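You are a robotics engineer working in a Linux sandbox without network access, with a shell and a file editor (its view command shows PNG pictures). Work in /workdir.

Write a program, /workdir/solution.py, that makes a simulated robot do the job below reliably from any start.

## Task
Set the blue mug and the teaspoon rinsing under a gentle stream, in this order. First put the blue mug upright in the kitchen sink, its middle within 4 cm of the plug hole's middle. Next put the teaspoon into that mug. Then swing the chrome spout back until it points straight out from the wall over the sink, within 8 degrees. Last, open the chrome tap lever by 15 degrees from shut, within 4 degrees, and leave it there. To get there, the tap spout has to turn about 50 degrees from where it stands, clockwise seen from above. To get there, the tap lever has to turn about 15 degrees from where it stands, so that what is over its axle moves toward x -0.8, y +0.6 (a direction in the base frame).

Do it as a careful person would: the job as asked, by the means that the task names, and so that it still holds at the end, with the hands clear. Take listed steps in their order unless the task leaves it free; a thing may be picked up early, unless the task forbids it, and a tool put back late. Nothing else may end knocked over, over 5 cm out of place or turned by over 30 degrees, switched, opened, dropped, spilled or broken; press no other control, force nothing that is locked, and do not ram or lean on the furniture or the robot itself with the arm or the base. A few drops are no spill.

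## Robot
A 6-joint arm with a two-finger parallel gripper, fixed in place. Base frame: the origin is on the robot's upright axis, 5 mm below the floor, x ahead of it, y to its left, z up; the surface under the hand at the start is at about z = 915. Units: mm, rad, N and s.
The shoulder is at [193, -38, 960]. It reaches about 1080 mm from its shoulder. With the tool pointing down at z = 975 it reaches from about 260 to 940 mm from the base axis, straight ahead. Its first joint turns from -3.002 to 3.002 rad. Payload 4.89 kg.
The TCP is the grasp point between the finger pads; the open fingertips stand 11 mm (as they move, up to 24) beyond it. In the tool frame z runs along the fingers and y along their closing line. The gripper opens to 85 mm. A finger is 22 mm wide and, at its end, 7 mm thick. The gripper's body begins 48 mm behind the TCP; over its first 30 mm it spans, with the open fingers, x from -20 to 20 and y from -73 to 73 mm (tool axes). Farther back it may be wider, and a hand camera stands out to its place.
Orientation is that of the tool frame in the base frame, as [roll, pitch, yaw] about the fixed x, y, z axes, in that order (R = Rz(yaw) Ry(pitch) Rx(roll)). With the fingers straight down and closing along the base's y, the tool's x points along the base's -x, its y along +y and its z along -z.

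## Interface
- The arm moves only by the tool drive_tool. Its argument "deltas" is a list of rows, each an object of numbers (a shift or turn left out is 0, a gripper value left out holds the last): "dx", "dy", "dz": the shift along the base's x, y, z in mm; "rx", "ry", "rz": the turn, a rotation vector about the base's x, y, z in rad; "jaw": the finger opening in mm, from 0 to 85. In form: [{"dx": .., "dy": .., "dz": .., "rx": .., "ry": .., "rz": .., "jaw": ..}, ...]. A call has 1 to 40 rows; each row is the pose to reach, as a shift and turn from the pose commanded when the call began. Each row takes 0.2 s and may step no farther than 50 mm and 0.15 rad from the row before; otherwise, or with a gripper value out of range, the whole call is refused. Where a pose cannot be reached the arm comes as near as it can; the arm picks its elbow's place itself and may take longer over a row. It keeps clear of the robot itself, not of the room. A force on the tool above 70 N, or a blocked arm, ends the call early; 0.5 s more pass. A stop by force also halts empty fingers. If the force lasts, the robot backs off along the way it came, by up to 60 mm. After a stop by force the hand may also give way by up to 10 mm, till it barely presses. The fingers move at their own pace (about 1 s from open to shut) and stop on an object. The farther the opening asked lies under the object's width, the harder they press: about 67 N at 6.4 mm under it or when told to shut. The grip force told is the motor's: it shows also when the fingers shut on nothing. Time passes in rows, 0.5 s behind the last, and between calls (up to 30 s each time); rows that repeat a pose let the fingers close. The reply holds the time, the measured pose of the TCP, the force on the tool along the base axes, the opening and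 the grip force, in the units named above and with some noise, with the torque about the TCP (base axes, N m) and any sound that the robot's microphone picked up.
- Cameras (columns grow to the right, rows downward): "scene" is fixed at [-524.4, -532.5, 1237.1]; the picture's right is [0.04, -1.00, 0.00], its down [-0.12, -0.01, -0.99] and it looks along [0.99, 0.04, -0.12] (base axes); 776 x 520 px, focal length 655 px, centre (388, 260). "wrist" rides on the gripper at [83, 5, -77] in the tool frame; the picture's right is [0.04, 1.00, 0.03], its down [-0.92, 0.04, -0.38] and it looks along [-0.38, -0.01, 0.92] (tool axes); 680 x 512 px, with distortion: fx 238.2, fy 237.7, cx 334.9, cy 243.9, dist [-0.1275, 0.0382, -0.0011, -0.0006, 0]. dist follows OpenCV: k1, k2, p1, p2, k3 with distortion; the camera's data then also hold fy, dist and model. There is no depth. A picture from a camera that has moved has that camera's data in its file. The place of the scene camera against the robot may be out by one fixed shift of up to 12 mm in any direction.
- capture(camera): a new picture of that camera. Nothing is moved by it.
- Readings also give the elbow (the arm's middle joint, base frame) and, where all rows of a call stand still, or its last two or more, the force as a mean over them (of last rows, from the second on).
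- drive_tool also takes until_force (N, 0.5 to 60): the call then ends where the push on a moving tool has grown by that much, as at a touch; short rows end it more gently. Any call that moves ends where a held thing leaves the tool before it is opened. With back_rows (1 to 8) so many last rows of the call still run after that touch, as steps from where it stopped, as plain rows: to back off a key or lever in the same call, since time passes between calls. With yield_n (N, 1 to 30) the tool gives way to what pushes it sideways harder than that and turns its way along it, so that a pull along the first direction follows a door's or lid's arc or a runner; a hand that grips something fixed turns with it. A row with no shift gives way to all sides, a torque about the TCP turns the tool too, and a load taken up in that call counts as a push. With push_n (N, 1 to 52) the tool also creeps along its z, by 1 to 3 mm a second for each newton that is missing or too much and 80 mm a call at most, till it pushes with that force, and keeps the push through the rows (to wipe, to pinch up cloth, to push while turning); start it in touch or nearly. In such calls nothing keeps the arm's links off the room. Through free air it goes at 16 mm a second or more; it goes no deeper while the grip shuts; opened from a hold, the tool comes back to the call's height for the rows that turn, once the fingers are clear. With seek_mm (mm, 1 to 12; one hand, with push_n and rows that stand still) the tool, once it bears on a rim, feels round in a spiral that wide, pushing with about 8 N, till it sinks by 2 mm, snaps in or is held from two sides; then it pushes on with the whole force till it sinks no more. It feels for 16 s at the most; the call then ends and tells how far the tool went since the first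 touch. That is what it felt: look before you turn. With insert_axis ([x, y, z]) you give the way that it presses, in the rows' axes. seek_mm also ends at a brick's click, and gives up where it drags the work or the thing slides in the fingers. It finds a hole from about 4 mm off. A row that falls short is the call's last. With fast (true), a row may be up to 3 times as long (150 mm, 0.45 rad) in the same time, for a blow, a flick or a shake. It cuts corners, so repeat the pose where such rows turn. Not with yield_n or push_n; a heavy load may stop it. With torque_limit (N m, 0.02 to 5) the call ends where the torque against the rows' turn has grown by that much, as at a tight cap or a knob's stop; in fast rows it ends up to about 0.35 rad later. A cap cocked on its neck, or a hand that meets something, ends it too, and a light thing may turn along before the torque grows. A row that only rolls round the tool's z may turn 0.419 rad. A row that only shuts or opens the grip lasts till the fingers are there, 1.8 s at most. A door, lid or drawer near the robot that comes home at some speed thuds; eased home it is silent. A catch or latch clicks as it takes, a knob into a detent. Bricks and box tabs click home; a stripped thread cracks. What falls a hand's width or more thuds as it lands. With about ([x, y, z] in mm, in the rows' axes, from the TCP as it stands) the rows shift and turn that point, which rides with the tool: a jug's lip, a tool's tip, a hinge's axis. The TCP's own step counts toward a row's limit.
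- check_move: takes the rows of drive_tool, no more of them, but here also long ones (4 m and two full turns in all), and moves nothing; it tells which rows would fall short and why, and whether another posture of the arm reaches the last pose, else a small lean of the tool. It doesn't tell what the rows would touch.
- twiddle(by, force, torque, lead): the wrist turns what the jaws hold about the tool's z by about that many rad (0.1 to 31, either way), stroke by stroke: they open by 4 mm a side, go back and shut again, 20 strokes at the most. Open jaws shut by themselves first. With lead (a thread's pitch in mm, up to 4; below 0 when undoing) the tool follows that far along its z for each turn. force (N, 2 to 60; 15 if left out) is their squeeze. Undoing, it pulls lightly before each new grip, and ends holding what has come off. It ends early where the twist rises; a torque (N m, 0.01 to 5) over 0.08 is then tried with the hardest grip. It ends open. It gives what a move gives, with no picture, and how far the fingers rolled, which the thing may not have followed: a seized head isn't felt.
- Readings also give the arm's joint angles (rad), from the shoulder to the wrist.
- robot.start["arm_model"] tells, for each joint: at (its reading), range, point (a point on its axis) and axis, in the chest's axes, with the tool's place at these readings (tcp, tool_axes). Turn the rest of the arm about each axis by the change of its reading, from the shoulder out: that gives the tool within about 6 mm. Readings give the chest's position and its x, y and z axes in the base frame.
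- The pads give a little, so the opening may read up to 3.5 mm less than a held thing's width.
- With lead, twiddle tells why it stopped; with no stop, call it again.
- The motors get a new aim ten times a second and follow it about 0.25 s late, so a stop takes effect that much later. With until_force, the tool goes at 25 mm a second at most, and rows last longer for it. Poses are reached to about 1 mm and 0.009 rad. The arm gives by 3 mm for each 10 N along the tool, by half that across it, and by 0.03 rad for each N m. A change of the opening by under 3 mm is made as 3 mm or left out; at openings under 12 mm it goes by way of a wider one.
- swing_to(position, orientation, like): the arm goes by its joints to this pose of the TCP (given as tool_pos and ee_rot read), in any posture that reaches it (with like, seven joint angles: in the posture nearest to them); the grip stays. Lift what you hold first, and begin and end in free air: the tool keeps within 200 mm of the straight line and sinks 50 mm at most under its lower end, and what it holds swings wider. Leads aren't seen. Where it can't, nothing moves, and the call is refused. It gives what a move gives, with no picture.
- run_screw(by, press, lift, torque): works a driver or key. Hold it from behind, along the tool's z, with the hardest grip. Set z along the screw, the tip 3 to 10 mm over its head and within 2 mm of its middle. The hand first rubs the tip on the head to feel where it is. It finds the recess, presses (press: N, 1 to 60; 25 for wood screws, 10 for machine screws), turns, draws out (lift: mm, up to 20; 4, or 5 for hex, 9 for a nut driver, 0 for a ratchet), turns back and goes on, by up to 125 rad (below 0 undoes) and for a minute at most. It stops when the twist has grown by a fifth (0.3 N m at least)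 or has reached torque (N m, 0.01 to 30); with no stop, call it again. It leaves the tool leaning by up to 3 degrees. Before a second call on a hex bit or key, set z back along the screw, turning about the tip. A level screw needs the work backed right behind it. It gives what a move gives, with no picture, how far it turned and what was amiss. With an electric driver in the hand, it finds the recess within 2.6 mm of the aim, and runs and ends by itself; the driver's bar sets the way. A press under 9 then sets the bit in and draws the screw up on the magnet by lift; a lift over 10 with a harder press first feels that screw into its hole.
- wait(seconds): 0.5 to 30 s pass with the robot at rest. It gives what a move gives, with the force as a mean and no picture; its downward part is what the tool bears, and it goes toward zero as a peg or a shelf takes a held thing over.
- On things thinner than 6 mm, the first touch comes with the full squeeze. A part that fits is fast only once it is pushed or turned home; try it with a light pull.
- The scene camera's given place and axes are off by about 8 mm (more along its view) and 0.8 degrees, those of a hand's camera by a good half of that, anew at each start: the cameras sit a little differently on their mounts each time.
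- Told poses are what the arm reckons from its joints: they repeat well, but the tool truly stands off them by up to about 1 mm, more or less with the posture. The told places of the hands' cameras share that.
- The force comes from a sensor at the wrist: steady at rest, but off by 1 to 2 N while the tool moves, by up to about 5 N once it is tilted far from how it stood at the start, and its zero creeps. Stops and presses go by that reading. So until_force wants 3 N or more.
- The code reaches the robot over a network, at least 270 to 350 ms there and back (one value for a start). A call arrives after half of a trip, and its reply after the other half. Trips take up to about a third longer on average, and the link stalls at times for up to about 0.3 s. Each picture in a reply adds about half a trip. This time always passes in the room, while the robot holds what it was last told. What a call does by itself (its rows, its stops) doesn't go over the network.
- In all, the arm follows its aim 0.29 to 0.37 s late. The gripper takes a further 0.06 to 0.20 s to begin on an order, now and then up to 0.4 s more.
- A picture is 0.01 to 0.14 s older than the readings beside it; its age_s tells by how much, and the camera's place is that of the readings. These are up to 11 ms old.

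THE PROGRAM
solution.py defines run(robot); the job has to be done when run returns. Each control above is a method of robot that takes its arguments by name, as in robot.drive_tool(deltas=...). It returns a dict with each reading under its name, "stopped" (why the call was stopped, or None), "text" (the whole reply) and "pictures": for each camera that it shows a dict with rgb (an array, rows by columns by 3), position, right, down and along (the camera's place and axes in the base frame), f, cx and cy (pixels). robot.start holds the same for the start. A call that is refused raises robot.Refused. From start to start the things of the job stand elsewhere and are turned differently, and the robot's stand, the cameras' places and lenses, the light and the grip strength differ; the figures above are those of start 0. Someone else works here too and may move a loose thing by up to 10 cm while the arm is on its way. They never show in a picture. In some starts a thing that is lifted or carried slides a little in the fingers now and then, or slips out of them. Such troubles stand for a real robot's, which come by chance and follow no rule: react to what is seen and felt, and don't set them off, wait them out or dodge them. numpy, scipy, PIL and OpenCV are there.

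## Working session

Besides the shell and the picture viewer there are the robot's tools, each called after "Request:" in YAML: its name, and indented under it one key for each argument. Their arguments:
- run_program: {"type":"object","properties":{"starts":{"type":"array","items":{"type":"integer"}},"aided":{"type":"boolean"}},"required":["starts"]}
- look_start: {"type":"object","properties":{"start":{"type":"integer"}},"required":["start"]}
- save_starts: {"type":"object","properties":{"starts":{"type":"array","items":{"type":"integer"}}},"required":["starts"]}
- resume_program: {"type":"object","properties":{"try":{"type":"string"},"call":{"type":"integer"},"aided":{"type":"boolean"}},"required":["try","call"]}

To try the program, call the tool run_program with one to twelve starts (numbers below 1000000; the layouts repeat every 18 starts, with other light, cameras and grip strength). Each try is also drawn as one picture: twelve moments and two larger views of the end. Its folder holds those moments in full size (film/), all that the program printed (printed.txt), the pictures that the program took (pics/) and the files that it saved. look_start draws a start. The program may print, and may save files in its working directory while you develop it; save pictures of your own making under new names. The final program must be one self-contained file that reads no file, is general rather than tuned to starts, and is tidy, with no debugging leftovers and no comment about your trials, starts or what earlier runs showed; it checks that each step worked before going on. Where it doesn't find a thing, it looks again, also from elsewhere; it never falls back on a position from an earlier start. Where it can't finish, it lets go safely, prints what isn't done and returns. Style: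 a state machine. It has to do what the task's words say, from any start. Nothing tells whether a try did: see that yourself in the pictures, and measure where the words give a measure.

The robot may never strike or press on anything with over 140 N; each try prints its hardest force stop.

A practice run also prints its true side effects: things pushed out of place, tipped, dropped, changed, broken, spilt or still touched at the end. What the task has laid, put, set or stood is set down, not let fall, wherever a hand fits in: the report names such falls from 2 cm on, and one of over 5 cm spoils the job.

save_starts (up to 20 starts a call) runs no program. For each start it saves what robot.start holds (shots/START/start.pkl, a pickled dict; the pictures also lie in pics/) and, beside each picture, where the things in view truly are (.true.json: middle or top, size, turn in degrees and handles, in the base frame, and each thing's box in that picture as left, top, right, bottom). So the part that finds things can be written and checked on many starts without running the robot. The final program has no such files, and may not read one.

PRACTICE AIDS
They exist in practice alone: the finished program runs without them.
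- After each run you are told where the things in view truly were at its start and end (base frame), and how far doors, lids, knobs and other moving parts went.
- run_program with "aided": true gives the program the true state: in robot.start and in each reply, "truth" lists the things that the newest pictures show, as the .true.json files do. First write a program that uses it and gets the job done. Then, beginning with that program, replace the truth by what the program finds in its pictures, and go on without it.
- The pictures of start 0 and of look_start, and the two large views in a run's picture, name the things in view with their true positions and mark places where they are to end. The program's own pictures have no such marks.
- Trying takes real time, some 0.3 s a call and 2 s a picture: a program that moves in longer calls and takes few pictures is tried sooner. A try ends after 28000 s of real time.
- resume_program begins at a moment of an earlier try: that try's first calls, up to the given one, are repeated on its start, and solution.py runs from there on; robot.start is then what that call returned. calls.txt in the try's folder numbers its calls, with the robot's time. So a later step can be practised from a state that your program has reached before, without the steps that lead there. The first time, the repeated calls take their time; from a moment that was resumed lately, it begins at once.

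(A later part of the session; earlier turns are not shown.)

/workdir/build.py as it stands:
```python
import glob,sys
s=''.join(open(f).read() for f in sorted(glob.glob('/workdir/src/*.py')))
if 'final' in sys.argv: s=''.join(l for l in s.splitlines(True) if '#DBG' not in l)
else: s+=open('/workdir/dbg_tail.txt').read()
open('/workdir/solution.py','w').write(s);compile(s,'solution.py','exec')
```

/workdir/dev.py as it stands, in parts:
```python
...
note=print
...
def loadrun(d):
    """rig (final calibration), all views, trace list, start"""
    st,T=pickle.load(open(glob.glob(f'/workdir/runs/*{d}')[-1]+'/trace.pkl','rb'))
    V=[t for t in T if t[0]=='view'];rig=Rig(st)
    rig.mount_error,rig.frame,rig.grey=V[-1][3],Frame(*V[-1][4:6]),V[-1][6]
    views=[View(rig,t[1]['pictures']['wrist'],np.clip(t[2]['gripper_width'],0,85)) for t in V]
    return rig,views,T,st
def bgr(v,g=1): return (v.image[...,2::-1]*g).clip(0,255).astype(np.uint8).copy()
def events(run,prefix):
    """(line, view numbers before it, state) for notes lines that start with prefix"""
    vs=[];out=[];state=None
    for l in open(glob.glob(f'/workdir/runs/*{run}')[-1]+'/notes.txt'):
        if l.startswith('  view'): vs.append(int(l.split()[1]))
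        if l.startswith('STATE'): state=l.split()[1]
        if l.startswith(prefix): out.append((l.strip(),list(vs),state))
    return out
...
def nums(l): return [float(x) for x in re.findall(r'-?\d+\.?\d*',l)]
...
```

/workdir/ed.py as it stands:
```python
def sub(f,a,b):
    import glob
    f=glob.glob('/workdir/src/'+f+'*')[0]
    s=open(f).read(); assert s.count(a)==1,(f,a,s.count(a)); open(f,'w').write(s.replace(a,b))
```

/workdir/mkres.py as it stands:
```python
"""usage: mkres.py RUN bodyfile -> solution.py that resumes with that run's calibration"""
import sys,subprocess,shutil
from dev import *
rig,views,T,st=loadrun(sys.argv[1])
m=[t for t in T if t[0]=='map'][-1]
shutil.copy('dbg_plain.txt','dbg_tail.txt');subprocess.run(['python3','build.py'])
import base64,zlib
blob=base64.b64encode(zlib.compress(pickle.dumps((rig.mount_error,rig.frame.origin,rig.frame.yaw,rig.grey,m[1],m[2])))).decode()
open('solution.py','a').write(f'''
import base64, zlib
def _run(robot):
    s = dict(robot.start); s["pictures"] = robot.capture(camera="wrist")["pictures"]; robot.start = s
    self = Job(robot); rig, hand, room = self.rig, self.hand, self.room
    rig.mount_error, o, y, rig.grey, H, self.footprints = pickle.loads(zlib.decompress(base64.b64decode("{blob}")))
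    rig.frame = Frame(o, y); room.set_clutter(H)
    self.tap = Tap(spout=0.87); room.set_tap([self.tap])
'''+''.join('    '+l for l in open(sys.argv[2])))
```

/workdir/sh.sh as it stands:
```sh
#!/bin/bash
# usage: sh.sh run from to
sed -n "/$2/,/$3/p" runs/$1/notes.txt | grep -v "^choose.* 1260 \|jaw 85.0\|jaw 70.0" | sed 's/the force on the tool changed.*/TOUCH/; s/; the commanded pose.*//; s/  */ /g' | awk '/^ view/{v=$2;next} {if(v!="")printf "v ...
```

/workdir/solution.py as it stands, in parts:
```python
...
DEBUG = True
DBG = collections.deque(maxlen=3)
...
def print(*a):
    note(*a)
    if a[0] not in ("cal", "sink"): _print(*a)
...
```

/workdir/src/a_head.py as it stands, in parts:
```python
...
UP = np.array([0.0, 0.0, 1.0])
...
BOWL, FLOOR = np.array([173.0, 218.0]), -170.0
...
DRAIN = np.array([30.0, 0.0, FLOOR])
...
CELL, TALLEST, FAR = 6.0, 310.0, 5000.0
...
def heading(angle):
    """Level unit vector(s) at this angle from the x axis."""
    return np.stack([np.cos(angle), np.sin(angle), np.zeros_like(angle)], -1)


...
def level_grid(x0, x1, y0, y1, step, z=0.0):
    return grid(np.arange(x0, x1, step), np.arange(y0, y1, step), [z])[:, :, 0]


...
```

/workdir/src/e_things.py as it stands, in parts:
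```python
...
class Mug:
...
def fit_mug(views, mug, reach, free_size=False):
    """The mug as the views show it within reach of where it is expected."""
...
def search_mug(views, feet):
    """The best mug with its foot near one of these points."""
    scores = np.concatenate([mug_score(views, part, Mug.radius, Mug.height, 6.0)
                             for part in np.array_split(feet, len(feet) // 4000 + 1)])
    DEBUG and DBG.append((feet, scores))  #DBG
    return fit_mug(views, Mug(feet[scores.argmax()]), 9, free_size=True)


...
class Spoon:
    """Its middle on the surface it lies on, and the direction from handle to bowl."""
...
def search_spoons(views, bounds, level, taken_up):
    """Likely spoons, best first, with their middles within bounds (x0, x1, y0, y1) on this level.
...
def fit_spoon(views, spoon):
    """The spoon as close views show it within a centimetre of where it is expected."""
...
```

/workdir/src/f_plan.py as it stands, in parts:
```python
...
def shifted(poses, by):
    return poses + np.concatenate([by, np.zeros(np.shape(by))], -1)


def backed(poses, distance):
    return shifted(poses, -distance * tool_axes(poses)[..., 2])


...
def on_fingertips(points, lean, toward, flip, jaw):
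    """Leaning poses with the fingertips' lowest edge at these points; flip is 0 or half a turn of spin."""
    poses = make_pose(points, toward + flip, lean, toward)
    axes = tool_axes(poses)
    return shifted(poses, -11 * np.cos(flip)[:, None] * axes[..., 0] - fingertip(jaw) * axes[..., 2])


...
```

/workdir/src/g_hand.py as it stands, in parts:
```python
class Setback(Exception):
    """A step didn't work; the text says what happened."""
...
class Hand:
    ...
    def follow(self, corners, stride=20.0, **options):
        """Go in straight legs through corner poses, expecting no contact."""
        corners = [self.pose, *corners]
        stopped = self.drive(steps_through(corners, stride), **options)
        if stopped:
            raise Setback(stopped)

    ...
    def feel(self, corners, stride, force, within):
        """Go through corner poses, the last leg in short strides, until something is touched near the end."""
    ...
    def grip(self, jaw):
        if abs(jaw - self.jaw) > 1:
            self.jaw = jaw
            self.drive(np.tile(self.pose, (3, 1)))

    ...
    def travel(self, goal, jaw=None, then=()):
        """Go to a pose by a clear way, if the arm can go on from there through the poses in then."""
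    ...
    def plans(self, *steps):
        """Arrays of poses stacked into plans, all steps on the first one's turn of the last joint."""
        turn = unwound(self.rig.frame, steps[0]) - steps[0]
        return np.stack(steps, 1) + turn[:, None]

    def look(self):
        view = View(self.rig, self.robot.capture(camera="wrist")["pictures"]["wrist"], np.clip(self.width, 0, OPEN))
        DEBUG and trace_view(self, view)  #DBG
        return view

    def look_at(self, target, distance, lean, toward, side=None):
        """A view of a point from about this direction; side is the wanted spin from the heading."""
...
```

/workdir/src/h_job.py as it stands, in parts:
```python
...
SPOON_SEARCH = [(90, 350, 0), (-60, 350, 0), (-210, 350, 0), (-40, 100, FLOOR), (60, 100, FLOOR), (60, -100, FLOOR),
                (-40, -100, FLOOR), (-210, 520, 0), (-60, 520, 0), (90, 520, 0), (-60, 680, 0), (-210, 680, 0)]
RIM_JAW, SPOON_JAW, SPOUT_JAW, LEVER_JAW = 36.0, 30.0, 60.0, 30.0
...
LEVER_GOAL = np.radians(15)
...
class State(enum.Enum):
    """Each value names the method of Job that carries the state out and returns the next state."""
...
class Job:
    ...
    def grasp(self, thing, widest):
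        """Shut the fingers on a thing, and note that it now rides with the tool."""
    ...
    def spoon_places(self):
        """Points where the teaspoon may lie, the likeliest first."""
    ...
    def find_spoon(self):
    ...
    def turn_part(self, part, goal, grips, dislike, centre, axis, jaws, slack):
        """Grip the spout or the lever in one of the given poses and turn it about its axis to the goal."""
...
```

```bash
cd /workdir; f(){ ./sh.sh $1 "$2" "$3" | grep -v "mv t" | sed 's/Spoon(middle=/S/g; s/Mug(foot=/M/; s/STATE //' | cut -c1-150; }; echo 184; f 012_start184 "STATE FIND_SPOON" "STATE CHECK_SPOUT"; echo 180; f 012_start180 "STATE FIND_SPOON" "practice"; echo 192; f 012_start192 "practice" XXX | head -40
```

```text
184
FIND_SPOON
v39 guess S[ 92. 384. 0.] yaw=0.21 score=0.28) S[ 32. 370. 0.] yaw=3.4 score=0.11) S[158. 394. 0.] yaw=0.21 score=0.07)
v41 close S[ 94. 384. 0.] yaw=0.26 score=0.39) S[ 89.75 384.46 0. ] yaw=0.24 score=0.31)
PICK_SPOON
choose 7 40 24.139 24.139 [ 39.1 372.17 25.67 0.12 -0.51 0.24]
v42 S[ 89.6 383.63 0. ] yaw=0.23 score=0.45)
touch [-0.1 0.22 0.83 -0. -0. -0. ]
pick_spoon: the fingers shut to 0.0 mm
FIND_SPOON
v45 close S[ 90.58 395.91 0. ] yaw=0.21 score=0.27) S[ 90.77 398.11 0. ] yaw=0.19 score=0.24)
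PICK_SPOON
choose 6 40 18.317 18.317 [ 39.62 388.14 25.67 0.1 -0.51 0.19]
v46 S[ 95.32 398.76 0. ] yaw=0.18 score=0.51)
touch [-0.06 0.32 0.73 0. -0. 0. ]
v47 PLACE_SPOON
place_spoon: practice drop
CHECK_SPOON
v50 M[ 32.06 -1.94 -170. ] radius=39.11 height=94.59 handle=4.82 score=0.46)
v51 bottom 0.265
FIND_SPOON
v53 close S[-159.41 158.08 -170. ] yaw=4.56 score=0.08) S[-167.42 152.07 -170. ] yaw=4.68 score=0.13)
v65 guess S[-82. 272. 0.] yaw=3.19 score=0.08) S[-218. 300. 0.] yaw=1.41 score=0.07) S[-162. 270. 0.] yaw=3.3 score=0.06)
v67 close S[ -6. 266. 0.] yaw=3.04 score=0.13) S[ -9.67 273.54 0. ] yaw=3.14 score=0.25)
v69 close S[-164. 262. 0.] yaw=3.25 score=0.13) S[-159.38 266.98 0. ] yaw=3.1 score=0.18)
v71 close S[-112. 272. 0.] yaw=0.16 score=0.14) S[-112.73 273.03 0. ] yaw=-0.02 score=0.18)
v73 close S[ 46. 42. -170.] yaw=2.88 score=0.22) S[ 39.34 40.87 -170. ] yaw=2.88 score=0.17)
v75 close S[ 162. 132. -170.] yaw=1.47 score=0.23) S[ 163.69 125.34 -170. ] yaw=1.6 score=0.19)
v77 close S[ 156. -110. -170.] yaw=4.66 score=0.11) S[ 163.1 -117.23 -170. ] yaw=4.62 score=0.33)
v79 close S[ -20. 8. -170.] yaw=4.4 score=0.38) S[ -21.67 1.81 -170. ] yaw=4.33 score=0.31)
PICK_SPOON
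choose 2 40 3.527 3.527 [ -1.47 52.26 -144.62 -0.57 0.23 1.19]
v80 S[ -22.28 1.46 -170. ] yaw=4.33 score=0.29)
touch [ 0.17 0.54 0.41 0. -0. 0. ]
pick_spoon: stopped in row 4: the held thing left the tool
FIND_SPOON
v83 close S[ 106.07 -14.13 -170. ] yaw=1.52 score=0.13) S[ 109.05 -20.1 -170. ] yaw=1.41 score=0.1)
v96 guess S[-216. 298. 0.] yaw=1.47 score=0.07) S[-160. 270. 0.] yaw=3.3 score=0.06) S[ 90. 410. 0.] yaw=1.88 score=0.06)
v98 close S[ 82. 270. 0.] yaw=3.3 score=0.08) S[ 81.49 273.08 0. ] yaw=3.15 score=0.22)
v100 close S[-164. 260. 0.] yaw=3.19 score=0.14) S[-169.9 267.19 0. ] yaw=3.08 score=0.21)
v102 close S[-144. 448. 0.] yaw=4.14 score=0.18) S[-139.35 452.31 0. ] yaw=4.13 score=0.14)
v104 close S[ -26. 4. -170.] yaw=4.03 score=0.48) S[ -30.46 1. -170. ] yaw=4.07 score=0.25)
PICK_SPOON
choose 0 40 -3.743
DRAG_SPOON
drag [35. 60.62 0. ] 23.0
choose 4 432 7.848 4.089 [ 36.3 116.95 -91.98 -0.23 -0.13 2.09]
press [-0.18 0.1 -3.43 0.01 -0. 0. ]
FIND_SPOON
v106 close S[-105.46 17.63 -170. ] yaw=4.03 score=0.36) S[-110.69 14.95 -170. ] yaw=4.01 score=0.23)
PICK_SPOON
choose 30 40 23.99 20.964 [ -91.72 37.42 -144.66 -0.2 0.17 0.87]
v107 S[-113.83 8.72 -170. ] yaw=4.06 score=0.25)
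touch [ 0.26 -0. 0.76 0.01 0. -0.01]
v108 PLACE_SPOON
choose 22 72 13.987 13.432 [ 34.38 1.96 -67.38 0.81 -0.46 1.05]
spoon down [-0.32 0.31 7.98 -0. 0. 0. ]
CHECK_SPOON
v111 M[ 32.79 -7.49 -170. ] radius=38.08 height=91.13 handle=4.82 score=0.53)
v112 bottom 1.084
CHECK_SPOUT
180
FIND_SPOON
v43 guess S[-136. 364. 0.] yaw=1.1 score=0.29) S[-240. 658. 0.] yaw=2.78 score=0.1) S[-176. 298. 0.] yaw=4.08 score=0.1)
v45 close S[-134. 368. 0.] yaw=1.1 score=0.42) S[-136.82 366.72 0. ] yaw=1.11 score=0.29)
PICK_SPOON
choose 36 40 27.352 24.452 [-161.14 318.12 25.38 0.55 -0.27 1.11]
v46 S[-134.82 367.3 0. ] yaw=1.11 score=0.32)
touch [-0.13 -0.23 0.28 0.01 0.01 0. ]
pick_spoon: the fingers shut to 0.0 mm
FIND_SPOON
v49 close S[-138.88 372.04 0. ] yaw=0.99 score=0.42) S[-141.92 372.04 0. ] yaw=0.97 score=0.29)
PICK_SPOON
choose 16 40 12.519 8.015 [-173.75 325.32 24.91 0.58 -0.39 0.97]
v50 S[-140.95 371.4 0. ] yaw=0.98 score=0.36)
touch [ 0.06 0.09 0.15 -0. -0.01 -0. ]
pick_spoon: the fingers shut to 0.0 mm
FIND_SPOON
v53 close S[-142.09 374.23 0. ] yaw=0.73 score=0.42) S[-146.01 372.93 0. ] yaw=0.75 score=0.35)
PICK_SPOON
choose 0 40 -6.056
DRAG_SPOON
drag [40. 0. 0.] 26.0
choose 200 432 48.715 28.027 [-116.86 348.12 73.31 -0.18 0.49 0.35]
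press [ 0.13 0.47 -1.15 -0. -0. -0. ]
FIND_SPOON
v55 close S[-100.01 372.93 0. ] yaw=0.79 score=0.38) S[-103.92 374.02 0. ] yaw=0.75 score=0.32)
PICK_SPOON
choose 32 40 36.071 29.407 [-125.44 353.98 25.34 0.18 -0.19 0.75]
v56 S[-101.12 376.33 0. ] yaw=0.76 score=0.33)
touch [ 0.05 0.37 0.02 -0. -0. -0. ]
v57 PLACE_SPOON
place_spoon: practice drop
FIND_SPOON
v63 close S[-113.53 80.15 -170. ] yaw=1.15 score=0.5) S[-116.39 77.36 -170. ] yaw=1.15 score=0.23)
PICK_SPOON
choose 0 40 -18.486
DRAG_SPOON
drag [53.62 45. 0. ] 23.0
choose 25 432 23.042 20.611 [-57.63 86.11 -96.69 -0.18 0.49 -2.79]
press [ 0.28 0.33 -0.45 0. 0. 0. ]
FIND_SPOON
v65 close S[ -62.76 118.36 -170. ] yaw=1.15 score=0.5) S[ -64.04 119.97 -170. ] yaw=1.17 score=0.29)
PICK_SPOON
choose 26 40 33.775 25.384 [ -76.49 90.89 -144.36 0.32 -0.14 -1.98]
v66 S[ -63.76 118.58 -170. ] yaw=1.19 score=0.39)
touch [ 0.25 -0.27 0.22 0. -0.01 -0.01]
v67 PLACE_SPOON
choose 31 72 22.088 22.088 [ 26.99 -0.46 -63.83 0.69 -0.69 0.79]
spoon down [-0.22 -0.2 3.2 -0. -0. -0. ]
CHECK_SPOON
v70 M[ 30.74 1.56 -170. ] radius=39.01 height=94.81 handle=0.49 score=0.35)
v71 bottom 1.217
CHECK_SPOUT
v74 Tap(foot=[234.62 1.09 1.56] axle=[235. -59.5 52.5] spout=0.86 lever=0.0 score=0.44) 49.311
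SWING_SPOUT
choose 8 42 48.649 24.79 [ 1.1 12.75 273.1 -0.25 -0.93 -0.26]
CHECK_SPOUT
v77 Tap(foot=[233.79 1.01 -1.64] axle=[235. -59.5 52.5] spout=-0.01 lever=0.0 score=0.47) -0.348
CHECK_LEVER
v80 Tap(foot=[233.79 1.01 -1.64] axle=[235.41 -60.12 52.5 ] spout=-0.01 lever=0.01 score=0.38) 0.377
TURN_LEVER
choose 28 42 23.643 23.643 [162.52 -82.1 158.75 0.36 -1.05 0.44]
CHECK_LEVER
v83 Tap(foot=[233.79 1.01 -1.64] axle=[234.54 -60.01 52.5 ] spout=-0.01 lever=0.26 score=0.42) 14.637
Done.
192
place_spoon: practice drop
CHECK_SPOON
v42 M[ 31.08 -0.36 -170. ] radius=37.58 height=89.21 handle=0.28 score=0.45)
v43 bottom 0.322
FIND_SPOON
v45 close S[-94.84 258.57 0. ] yaw=3.35 score=0.11) S[-90.44 260.77 0. ] yaw=3.2 score=0.25)
v58 guess S[ 60. 668. 0.] yaw=5.92 score=0.1) S[-202. 304. 0.] yaw=4.5 score=0.06) S[ 54. 398. 0.] yaw=4.35 score=0.06)
v60 close S[ 2. 258. 0.] yaw=0.05 score=0.24) S[ -2.02 255.54 0. ] yaw=0.06 score=0.25)
PICK_SPOON
choose 34 40 44.938 33.887 [-38.07 253.28 25.67 0.03 -0.52 0.06]
v61 S[ 3.85 263.67 0. ] yaw=0.03 score=0.15)
pick_spoon: the teaspoon is no longer there
v62 FIND_SPOON
v64 close S[-146.28 254.3 0. ] yaw=3.25 score=0.13) S[-138.93 252.83 0. ] yaw=3.22 score=0.15)
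v76 guess S[ 58. 670. 0.] yaw=5.86 score=0.07) S[ 90. 274. 0.] yaw=0.16 score=0.06) S[-202. 304. 0.] yaw=4.5 score=0.06)
v78 close S[ 4. 260. 0.] yaw=0.05 score=0.24) S[ 7.65 255.59 0. ] yaw=0.06 score=0.23)
PICK_SPOON
choose 34 40 44.938 33.887 [-28.41 253.55 25.67 0.03 -0.52 0.06]
v79 S[ 12.76 264.18 0. ] yaw=0.04 score=0.13)
pick_spoon: the teaspoon is no longer there
v80 FIND_SPOON
v82 close S[-135.98 254.29 0. ] yaw=3.25 score=0.13) S[-130.82 262.79 0. ] yaw=3.13 score=0.18)
v95 guess S[ 68. 666. 0.] yaw=5.92 score=0.07) S[ 36. 602. 0.] yaw=4.61 score=0.06) S[ 4. 272. 0.] yaw=3.09 score=0.06)
v97 close S[ 2. 258. 0.] yaw=0.05 score=0.24) S[ 4.96 255.49 0. ] yaw=0.06 score=0.25)
PICK_SPOON
choose 34 40 44.938 33.887 [-31.1 253.38 25.67 0.03 -0.52 0.06]
v98 S[ 10.52 263.46 0. ] yaw=0.03 score=0.12)
pick_spoon: the teaspoon is no longer there
v99 FIND_SPOON
v101 close S[-139.78 254.35 0. ] yaw=3.25 score=0.13) S[-134.28 253.44 0. ] yaw=3.21 score=0.13)
v114 guess S[ 60. 668. 0.] yaw=5.92 score=0.09) S[ 54. 400. 0.] yaw=4.35 score=0.06) S[-202. 304. 0.] yaw=4.5 score=0.06)
v116 close S[ 4. 260. 0.] yaw=0.05 score=0.23) S[ 6.51 266.35 0. ] yaw=-0.06 score=0.25)
PICK_SPOON
choose 14 40 44.938 33.887 [-29.55 268.37 25.67 -0.03 -0.52 -0.06]
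v117 S[ 11.71 272.02 0. ] yaw=-0.02 score=0.19)
pick_spoon: the teaspoon is no longer there
v118 FIND_SPOON
v120 close S[-137.35 254.15 0. ] yaw=3.25 score=0.14) S[-137.4 254. 0. ] yaw=3.21 score=0.15)
v132 guess S[ 56. 668. 0.] yaw=5.86 score=0.07) S[-202. 304. 0.] yaw=4.5 score=0.06) S[130. 272. 0.] yaw=3.09 score=0.06)
v134 close S[ 6. 256. 0.] yaw=0.0 score=0.21) S[ 5.8 256.08 0. ] yaw=0.05 score=0.2)
```

```bash
cd /workdir && ./sh.sh 012_start184 "STATE CHECK_LEVER" XXX | cut -c1-140
```

```text
STATE CHECK_LEVER
v121 Tap(foot=[233.86 0.37 0.3 ] axle=[235.13 -59.88 52.5 ] spout=-0.0 lever=0.02 score=0.41) 1.096
STATE TURN_LEVER
choose 28 42 22.753 22.753 [162.58 -81.87 159.39 0.36 -1.04 0.44]
 mv t 749.8 3 [214.95 119.6 192.29 -0.95 -0.56 0.53] jaw 30.0 29.6 0.0 [-4.1, -1.5, -2.5] 
 mv t 759.4 11 [228.91 -65.72 138.69 0.33 -0.82 0.39] jaw 30.0 29.6 0.1 [-1.4, 0.4, 0.0] 
 mv t 761.5 3 [228.32 -64.98 138.59 0.35 -0.81 0.38] jaw 0.0 12.0 37.6 [-2.6, 2.6, 1.2] 
 mv t 767.5 3 [209.47 -64.73 135.29 0.37 -1.03 0.44] jaw 30.0 30.4 0.1 [-2.6, 0.8, 0.3] 
STATE CHECK_LEVER
v124 Tap(foot=[233.86 0.37 0.3 ] axle=[233.71 -59.74 52.5 ] spout=-0.0 lever=0.23 score=0.5) 12.993
Done.
```

```bash
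cd /workdir && python3 - <<'E'
from dev import *
import glob
for d in sorted(glob.glob('runs/009*')+glob.glob('runs/01[02]*')):
    L=open(d+'/notes.txt').read().split('\n');o=[]
    for i,l in enumerate(L):
        if l.startswith('close'):
            s=[float(x) for x in re.findall(r'score=([\d.]+)',l)]
            if sum(s)>0.4:o.append(f"{s[0]:.2f}+{s[1]:.2f}"+('*' if 'PICK' in L[i+1] else ''))
    print(d[5:],*o)
E
grep -n capture runs/012_start180/calls.txt | sed -n 46,49p
```

```text
009_start181 0.32+0.34*
009_start182 0.41+0.40*
009_start185 0.38+0.33*
009_start186 0.39+0.37*
009_start188 0.31+0.39* 0.33+0.31* 0.40+0.34*
009_start189 0.32+0.34*
009_start191 0.39+0.28*
009_start193 0.36+0.25*
009_start194 0.35+0.21*
009_start195 0.40+0.47* 0.40+0.36*
009_start196 0.37+0.32*
009_start197 0.36+0.26*
010_start180
010_start184
010_start185 0.39+0.38* 0.49+0.25* 0.48+0.26*
010_start196 0.38+0.29* 0.49+0.33* 0.50+0.37* 0.50+0.38* 0.50+0.36* 0.50+0.36*
012_start180 0.42+0.29* 0.42+0.29* 0.42+0.35* 0.38+0.32* 0.50+0.23* 0.50+0.29*
012_start183 0.39+0.41* 0.48+0.27* 0.50+0.24*
012_start184 0.39+0.31* 0.27+0.24* 0.23+0.19 0.11+0.33 0.38+0.31* 0.48+0.25* 0.36+0.23*
012_start187 0.44+0.37* 0.46+0.27* 0.48+0.22*
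012_start190 0.41+0.40* 0.40+0.44* 0.48+0.35* 0.48+0.33*
012_start192 0.35+0.32* 0.24+0.25* 0.24+0.23* 0.24+0.25* 0.23+0.25* 0.21+0.20 0.25+0.21*
183:183 248.4 s capture
186:186 251.2 s capture
190:190 258.5 s capture
195:195 270.0 s capture
```

```bash
cd /workdir && python3 - <<'E'
from ed import sub
sub('h','''    def find_spoon(self):
        for place in self.spoon_places():''','''    def find_spoon(self):
        """Look closely at one place after another; a doubtful find counts only if no place shows a better one."""
        best, self.spoon = 0.43, None
        for place in self.spoon_places():''')
sub('h','''            if guess.score > 0.18 and guess.score + spoon.score > 0.43:
                self.spoon = spoon
                return State.PICK_SPOON
        raise Setback("no teaspoon is in sight")
''','''            if guess.score > 0.18 and guess.score + spoon.score > best:
                best, self.spoon = guess.score + spoon.score, spoon
                if guess.score > 0.29:
                    break
        if self.spoon is None:
            raise Setback("no teaspoon is in sight")
        return State.PICK_SPOON
''')
E
cat > /tmp/body.py <<'E'
self.mug = room.mug = Mug(np.array([29.5,0.6,-170]),38.4,93,0.49)
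def find(at):
    views = [hand.look_at(at, 200, 0.3, toward) for toward in (2.0, 0.6)]
    g = search_spoons(views, np.repeat(at[:2], 2) + np.tile([-60, 60], 2), 0.0, self.taken_up)[0]
    return fit_spoon(views, g)
s = Spoon(np.array([-136.82,366.72,0]),1.11)
home = np.array([-90., 370, 0])
for lean, back, lift in [(35,34,1),(35,24,1),(35,42,1),(35,42,0),(35,50,0),(35,50,-1),(15,50,0),(50,34,0),(50,24,0),(35,15,0)]:
    note("TRY", lean, back, lift)
    def plan_for(s):
        g = on_fingertips(s.middle - np.outer([back], heading(s.yaw)), np.radians([lean]), s.yaw, np.zeros(1), SPOON_JAW)
        return hand.plans(backed(shifted(g, 20 * UP), 40), shifted(g, 20 * UP), g)[0]
    if not hand.travel(plan_for(s)[0], 70.0): note("no way"); continue
    s = fit_spoon([hand.look()], s); plan = plan_for(s)
    hand.grip(SPOON_JAW)
    hand.feel([plan[1], shifted(plan[2], 7 * UP), shifted(plan[2], -10 * UP)], 1.0, 4, 17)
    if lift: hand.follow([shifted(hand.pose, lift * UP)])
    hand.grip(0.0); at = hand.pose
    note("GRIP", at[2] - plan[2][2], hand.width, hand.reading["force"]); hand.look()
    hand.follow(plan[1::-1], 10.0); hand.look()
    note("UP", hand.width)
    if hand.width > 1.5:
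        to = shifted(at, home - s.middle)
        hand.follow([shifted(to, 20 * UP), shifted(to, 1 * UP)], 10.0)
        hand.grip(30.0); hand.follow([shifted(to, 40 * UP)]); s = replace(s, middle=home)
    else:
        s = find(s.middle)
E
python3 mkres.py 012_start180 /tmp/body.py
```

```text
(no output)
```

Request:
resume_program:
  try: "012_start180"
  call: 186

```text
start 180: the program ran to its end; ended at 491 s after 135 calls; force stops 0; side effects: none; picture: runs/013_start180/film.png
truly, at the start (base frame, mm): mug middle [688.0, -16.0, 962.0], turned 26.0 degrees; sink bowl inside top [336.0, -547.0, 745.0], turned -131.0 degrees; teaspoon middle [472.0, -181.0, 922.0], turned 24.0 degrees; tap spout middle [438.0, -713.0, 1187.0], turned to 50.0 degrees (shut 0.0, open 60.0); tap lever middle [476.0, -745.0, 987.0], turned to 0.0 degrees (shut 0.0, open 40.0); cereal bowl middle [-144.0, -757.0, 949.0], turned -157.0 degrees
truly, at the end (base frame, mm): mug middle [377.0, -571.0, 792.0], turned -14.0 degrees; teaspoon middle [507.0, -208.0, 922.0], turned 19.0 degrees; tap spout middle [438.0, -713.0, 1187.0], turned to 50.0 degrees (shut 0.0, open 60.0); tap lever middle [476.0, -745.0, 987.0], turned to 0.0 degrees (shut 0.0, open 40.0); energy drink can middle [391.0, -94.0, 976.0], turned 138.0 degrees; kettle switch middle [686.0, -204.0, 953.0], turned to 0.0 degrees (shut 0.0, open 14.0); kettle middle [739.0, -289.0, 1029.0], turned -162.0 degrees; kettle base middle [768.0, -279.0, 926.0], turned -162.0 degrees; kettle lid middle [765.0, -281.0, 1130.0], turned to -0.0 degrees (shut 0.0, open 82.0); mug middle [545.0, 99.0, 962.0], turned -81.0 degrees; toaster browning dial middle [823.0, -96.0, 953.0], turned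 to 100.0 degrees (shut 0.0, open 250.0); plug middle [641.0, -540.0, 931.0], turned -127.0 degrees; toaster cancel button middle [823.0, -36.0, 953.0], slid to -0.0 (shut 0.0, open 2.0)
truly, parts that move: tap spout turns from 0 (shut) to 60 (open) degrees: 50 at the start, 50 to 50 on the way, 50 at the end; tap lever turns from 0 (shut) to 40 (open) degrees: 0 at the start, 0 to 0 on the way, 0 at the end; kettle lid turns from 0 (shut) to 82 (open) degrees: -0 at the start, -0 to -0 on the way, -0 at the end; kettle switch turns from 0 (shut) to 14 (open) degrees: 0 at the start, 0 to 0 on the way, 0 at the end; toaster browning dial turns from 0 (shut) to 250 (open) degrees: 100 at the start, 100 to 100 on the way, 100 at the end; toaster cancel button slides from 0 (shut) to 2 (open) mm: -0 at the start, -0 to -0 on the way, -0 at the end; toaster lever slides from 0 (shut) to 76 (open) mm: -0 at the start, -0 to -0 on the way, -0 at the end
```

```bash
cd /workdir && grep "^TRY\|^GRIP\|^UP\|no way" runs/013_start180/notes.txt | tr '\n' ' ' | sed 's/TRY/\nTRY/g'; python3 - <<'E'
from dev import *
rig,views,T,st=loadrun('013_start180')
ims=[]
for l,vs,_ in events('013_start180','UP'):
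    ims.append(cv2.resize(bgr(views[vs[-1]],1.3)[190:330,270:390],None,fx=2.4,fy=2.4,interpolation=cv2.INTER_CUBIC))
while len(ims)<10: ims.append(ims[0]*0)
cv2.imwrite('v/a.png',np.vstack([np.hstack(ims[:5]),np.hstack(ims[5:])]))
E
```

```text
TRY 35 34 1 GRIP 1.079 8.0 [1.7, -2.3, 0.3] UP 8.0 
TRY 35 24 1 GRIP 1.179 7.2 [1.1, -2.6, 0.3] UP 7.2 
TRY 35 42 1 GRIP 1.079 8.5 [1.1, -2.7, 0.2] UP 8.5 
TRY 35 42 0 GRIP 0.679 8.5 [1.0, -2.3, 2.7] UP 8.5 
TRY 35 50 0 GRIP 0.479 8.8 [1.4, -3.1, 2.6] UP 8.8 
TRY 35 50 -1 GRIP 0.579 8.8 [1.2, -2.8, 5.3] UP 8.8 
TRY 15 50 0 GRIP 5.424 2.5 [-1.7, 1.1, 13.4] UP 2.5 
TRY 50 34 0 GRIP 0.969 8.0 [1.9, -3.6, 3.4] UP 8.0 
TRY 50 24 0 GRIP 0.569 7.5 [2.3, -3.9, 2.0] UP 7.5 
TRY 35 15 0 GRIP 0.579 6.8 [2.2, -2.8, 2.1] UP 6.8 
```

View /workdir/v/a.png

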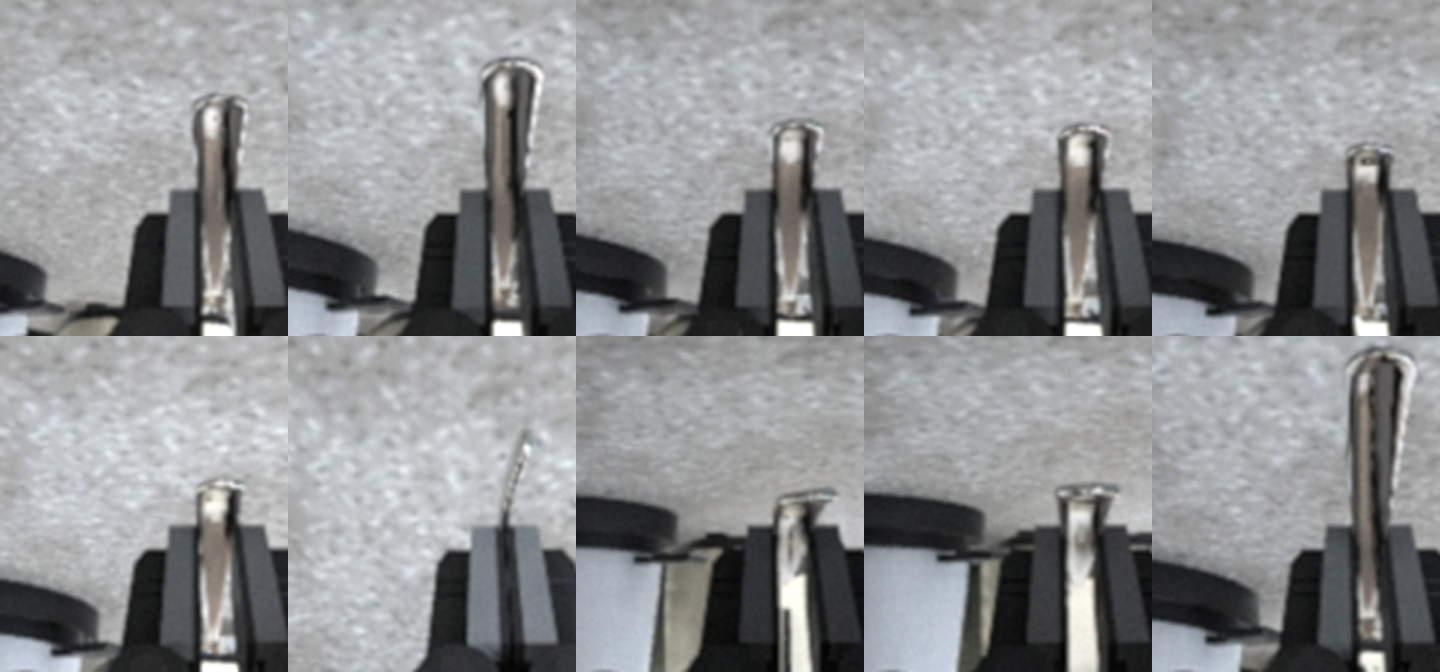

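```bash
cd /workdir && python3 - <<'E'
from dev import *
ims=[]
for d in sorted(glob.glob('runs/009*')+glob.glob('runs/012*')):
    r=d[5:]; ev=events(r,'spoon down')
    if not ev: continue
    rig,views,T,st=loadrun(r); n=ev[0][1][-1]
    m=[e for e in events(r,'Mug(') if e[1][-1]<n and e[2].startswith('CHECK')][-1]; a=nums(m[0])
    mug=Mug(np.array(a[:3]),a[3],a[4],a[5]); s=fit_mug([views[n]],mug,21)
    far=[fit_mug([views[n]],replace(mug,foot=mug.foot+k*heading(t)),21) for t in np.arange(0,6.2,1.05) for k in (50,)]
    print(r,round(s.score,2),(s.foot-mug.foot)[:2],'moved:',[round(float(f.score),2) for f in far])
    ims.append(cv2.resize(bgr(views[n]),None,fx=.4,fy=.4))
while len(ims)<18: ims.append(ims[0]*0)
cv2.imwrite('v/a.png',np.vstack([np.hstack(ims[k:k+6]) for k in (0,6,12)]))
E
```

```text
009_start181 0.43 [0.54 1.9 ] moved: [0.07, 0.01, 0.14, 0.03, 0.06, 0.21]
009_start182 0.0 [-21. -21.] moved: [0.0, 0.0, 0.0, 0.0, 0.0, 0.0]
009_start185 0.42 [-0.04 -0.62] moved: [0.08, 0.17, -0.01, 0.05, 0.13, 0.06]
009_start186 0.0 [-21. -21.] moved: [0.0, 0.0, 0.0, 0.0, 0.0, 0.0]
009_start188 0.26 [ 2.02 -5.6 ] moved: [0.1, 0.12, 0.18, 0.09, 0.14, 0.14]
009_start189 0.43 [-0.3   1.47] moved: [0.15, 0.03, 0.11, 0.09, 0.1, 0.13]
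009_start191 0.0 [-21. -21.] moved: [0.0, 0.0, 0.0, 0.0, 0.0, 0.0]
009_start193 0.0 [-21. -21.] moved: [0.0, 0.0, 0.0, 0.0, 0.0, 0.0]
009_start194 0.0 [-21. -21.] moved: [0.0, 0.0, 0.0, 0.0, 0.0, 0.0]
009_start195 0.0 [-21. -21.] moved: [0.0, 0.0, 0.0, 0.0, 0.0, 0.0]
009_start196 0.5 [ 0.3  -0.06] moved: [0.04, 0.12, 0.12, 0.08, 0.13, -0.01]
009_start197 0.0 [-21. -21.] moved: [0.0, 0.0, 0.0, 0.0, 0.0, 0.0]
012_start180 0.03 [6.89 1.09] moved: [0.04, 0.07, 0.07, 0.0, 0.0, 0.0]
012_start183 0.09 [-2.67  7.41] moved: [0.04, 0.15, 0.05, 0.05, 0.1, 0.12]
012_start184 0.05 [13.22  1.76] moved: [0.03, 0.05, 0.01, 0.04, 0.0, 0.01]
012_start187 0.22 [0.03 1.1 ] moved: [0.07, 0.09, 0.09, 0.08, 0.0, 0.14]
012_start190 0.0 [2.1  5.99] moved: [0.03, 0.04, 0.02, 0.0, 0.0, -0.07]
```

View /workdir/v/a.png

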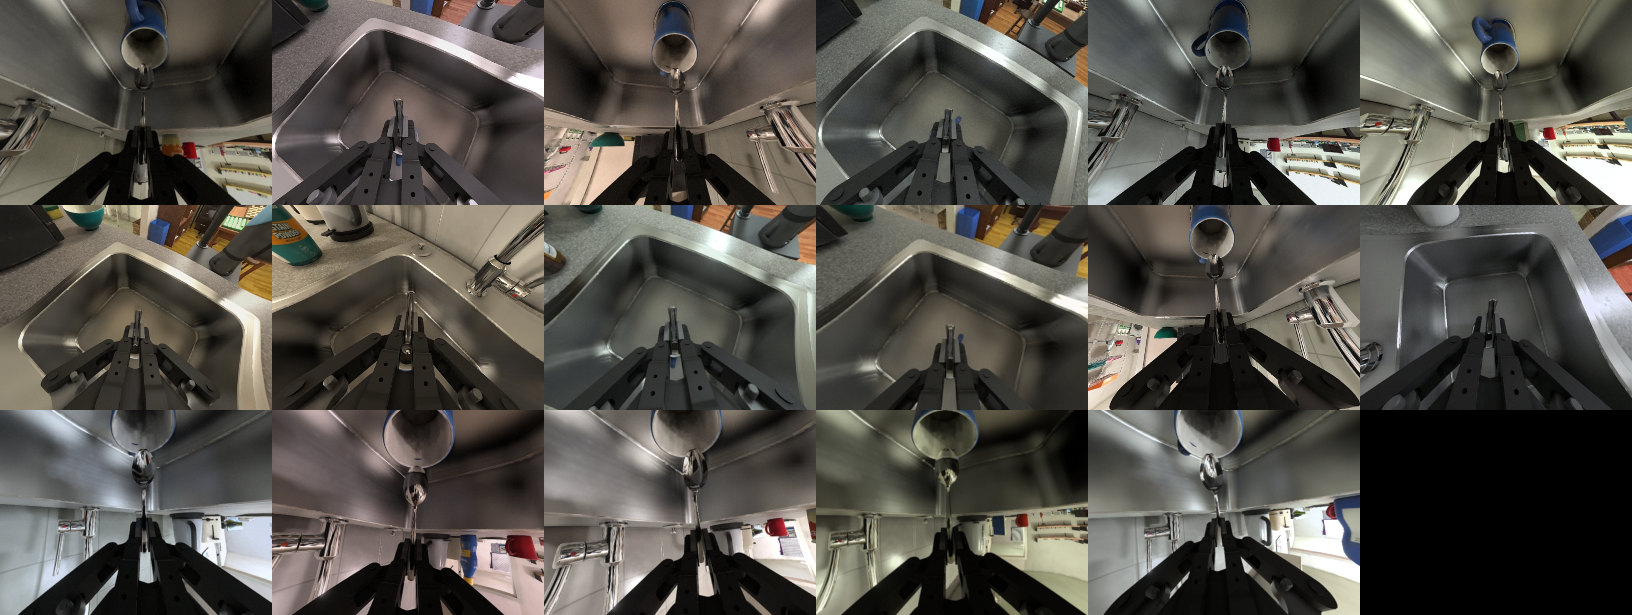

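```bash
cd /workdir && python3 - <<'E'
from dev import *
for d in sorted(glob.glob('runs/009*')+glob.glob('runs/012*')):
    r=d[5:]
    rig,views,T,st=loadrun(r)
    m=[e for e in events(r,'Mug(') if e[2]=='CHECK_MUG'][-1]; a=nums(m[0]); b=nums(events(r,'Mug(')[0][0])
    vs=[views[n] for n in m[1][-2:]]
    mug=fit_mug(vs,Mug(np.array(a[:3]),b[3],b[4],a[5]),6)
    o=[]
    for v in vs:
        s=fit_mug([v],mug,21); o+=[round(s.score,2),round(np.linalg.norm(s.foot-mug.foot),1)]
    print(r,a[6],round(mug.score,2),*o)
E
```

```text
009_start181 0.51 0.5 0.53 0.8 0.5 0.5
009_start182 0.49 0.48 0.56 0.3 0.32 6.7
009_start185 0.46 0.45 0.46 0.2 0.43 0.2
009_start186 0.4 0.4 0.51 0.1 0.3 1.3
009_start188 0.48 0.46 0.53 1.2 0.42 0.2
009_start189 0.45 0.44 0.47 0.8 0.45 0.4
009_start191 0.51 0.49 0.49 0.7 0.5 0.2
009_start193 0.48 0.48 0.49 0.5 0.47 0.1
009_start194 0.45 0.45 0.54 0.1 0.35 0.7
009_start195 0.46 0.48 0.55 0.1 0.43 0.7
009_start196 0.48 0.48 0.47 1.3 0.49 0.9
009_start197 0.44 0.44 0.44 0.6 0.43 0.2
012_start180 0.41 0.36 0.44 0.2 0.22 7.9
012_start183 0.5 0.5 0.54 0.2 0.45 1.0
012_start184 0.46 0.45 0.46 0.3 0.44 0.1
012_start187 0.46 0.46 0.45 0.1 0.46 0.2
012_start190 0.46 0.46 0.54 0.5 0.4 0.7
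012_start192 0.47 0.46 0.51 0.2 0.41 1.0
```

```bash
cd /workdir && python3 - <<'E'
from dev import *
for d in sorted(glob.glob('runs/009*')+glob.glob('runs/012*')):
    r=d[5:]; ev=events(r,'spoon down')
    if not ev: continue
    rig,views,T,st=loadrun(r); n=ev[0][1][-1]
    s=search_mug([views[n]], level_grid(-135, 136, -180, 181, CELL, FLOOR).reshape(-1, 3))
    print(r,round(s.score,2),(s.foot-DRAIN)[:2].round(),end='; ')
E
```

```text
009_start181 0.44 [2. 5.]; 009_start182 0.0 [-174. -189.]; 009_start185 0.46 [ 1. -3.]; 009_start186 0.04 [-95. -19.]; 009_start188 0.3 [ 3. -2.]; 009_start189 0.49 [-3. -7.]; 009_start191 0.01 [  86. -174.]; 009_start193 0.0 [100. -32.]; 009_start194 0.0 [-174. -189.]; 009_start195 0.0 [-94.  27.]; 009_start196 0.52 [ 0. -1.]; 009_start197 0.0 [  84. -189.]; 012_start180 0.0 [-70.  39.]; 012_start183 0.07 [-68.  12.]; 012_start184 0.0 [-60.  35.]; 012_start187 0.26 [0. 4.]; 012_start190 0.07 [-62.  59.]; 
```

```bash
cd /workdir && for r in 012_start180 012_start187; do grep "^Mug\|^pick_mug\|^lifted" runs/$r/notes.txt | head -9 | sed 's/  */ /g'; echo; done; python3 - <<'E'
from ed import sub
sub('a','DRAIN = np.array([30.0, 0.0, FLOOR])\n','DRAIN = np.array([30.0, 0.0, FLOOR])\n')
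sub('h','''RIM_JAW, SPOON_JAW''','''SINK_FLOOR = level_grid(-135, 136, -180, 181, CELL, FLOOR).reshape(-1, 3)
RIM_JAW, SPOON_JAW''')
sub('h','search_mug(views, level_grid(-135, 136, -180, 181, CELL, FLOOR).reshape(-1, 3))','search_mug(views, SINK_FLOOR)')
sub('h','''        hand.follow(plan[1:2])
        DEBUG and hand.look()  #DBG
''','''        hand.follow(plan[1:2])
        seen = search_mug([hand.look()], SINK_FLOOR)
        DEBUG and note("target", seen)  #DBG
        if seen.score > 0.25 and np.linalg.norm(seen.foot - mug.foot) > 20:
            raise Setback("the mug has been moved")
''')
sub('h','[0, np.pi], [34, 50])','[0, np.pi], [32, 42])')
sub('h','+ 0.3 * backs','+ 0.8 * backs')
sub('h','''        hand.follow([shifted(hand.pose, 1.0 * UP)])
        self.grasp(self.spoon''','''        self.grasp(self.spoon''')
sub('h','''        hint, self.spoon_hint = self.spoon_hint, None
        if hint is not None:
            yield hint
''','''        hint, self.spoon_hint, places = self.spoon_hint, None, np.array(SPOON_SEARCH, float)
        if hint is not None:
            near = np.linalg.norm(places[:, :2] - hint[:2], axis=1) < 200
            yield from [hint, *places[near]]
            places = places[~near]
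''')
sub('h','yield from np.array(SPOON_SEARCH, float)','yield from places')
sub('h','LEVER_GOAL = np.radians(15)','LEVER_GOAL, PAD_GIVE = np.radians([15, 0.7])')
sub('h','''        self.turn_part("lever", LEVER_GOAL, grips,''','''        goal = LEVER_GOAL + PAD_GIVE * np.sign(LEVER_GOAL - tap.lever)
        self.turn_part("lever", goal, grips,''')
E
cat dbg_plain.txt dbg_hooks.txt > dbg_tail.txt && python3 build.py
```

```text
Mug(foot=[-86.83 615.6 0. ] radius=37.95 height=93.42 handle=1.19 score=0.73)
Mug(foot=[-85.39 615.19 0. ] radius=37.95 height=93.42 handle=1.12 score=0.47)
lifted Mug(foot=[-85.23 614.76 45. ] radius=37.95 height=93.42 handle=1.19 score=0.71)
Mug(foot=[ 34.65 60.53 -170. ] radius=38.17 height=90.62 handle=0.63 score=0.61)
Mug(foot=[ 40.46 42.53 -170. ] radius=37.95 height=93.42 handle=4.96 score=0.03)
pick_mug: the mug is no longer there
Mug(foot=[ 10.46 -27.32 -170. ] radius=39.11 height=94.76 handle=0.42 score=0.43)
Mug(foot=[ 9.52 -28.64 -170. ] radius=37.95 height=93.42 handle=0.49 score=0.27)
lifted Mug(foot=[ 9.64 -28.08 -125. ] radius=37.95 height=93.42 handle=0.42 score=0.62)

Mug(foot=[-36.17 576.9 0. ] radius=37.86 height=91.76 handle=1.33 score=0.65)
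Mug(foot=[-27.59 597.55 0. ] radius=37.86 height=91.76 handle=1.47 score=0.08)
pick_mug: the mug is no longer there
Mug(foot=[-144. -189. -170.] radius=39.0 height=95.0 handle=0.0 score=0.0)
Mug(foot=[-72.51 519.41 0. ] radius=37.77 height=90.35 handle=1.4 score=0.59)
Mug(foot=[-72.13 519.74 0. ] radius=37.77 height=90.35 handle=1.4 score=0.66)
lifted Mug(foot=[-72.26 522.63 45. ] radius=37.77 height=90.35 handle=1.47 score=0.78)
Mug(foot=[ 29.87 1.55 -170. ] radius=37.8 height=88.86 handle=1.4 score=0.46)
Mug(foot=[ 29.49 1.32 -170. ] radius=38.01 height=90.29 handle=1.33 score=0.47)
```

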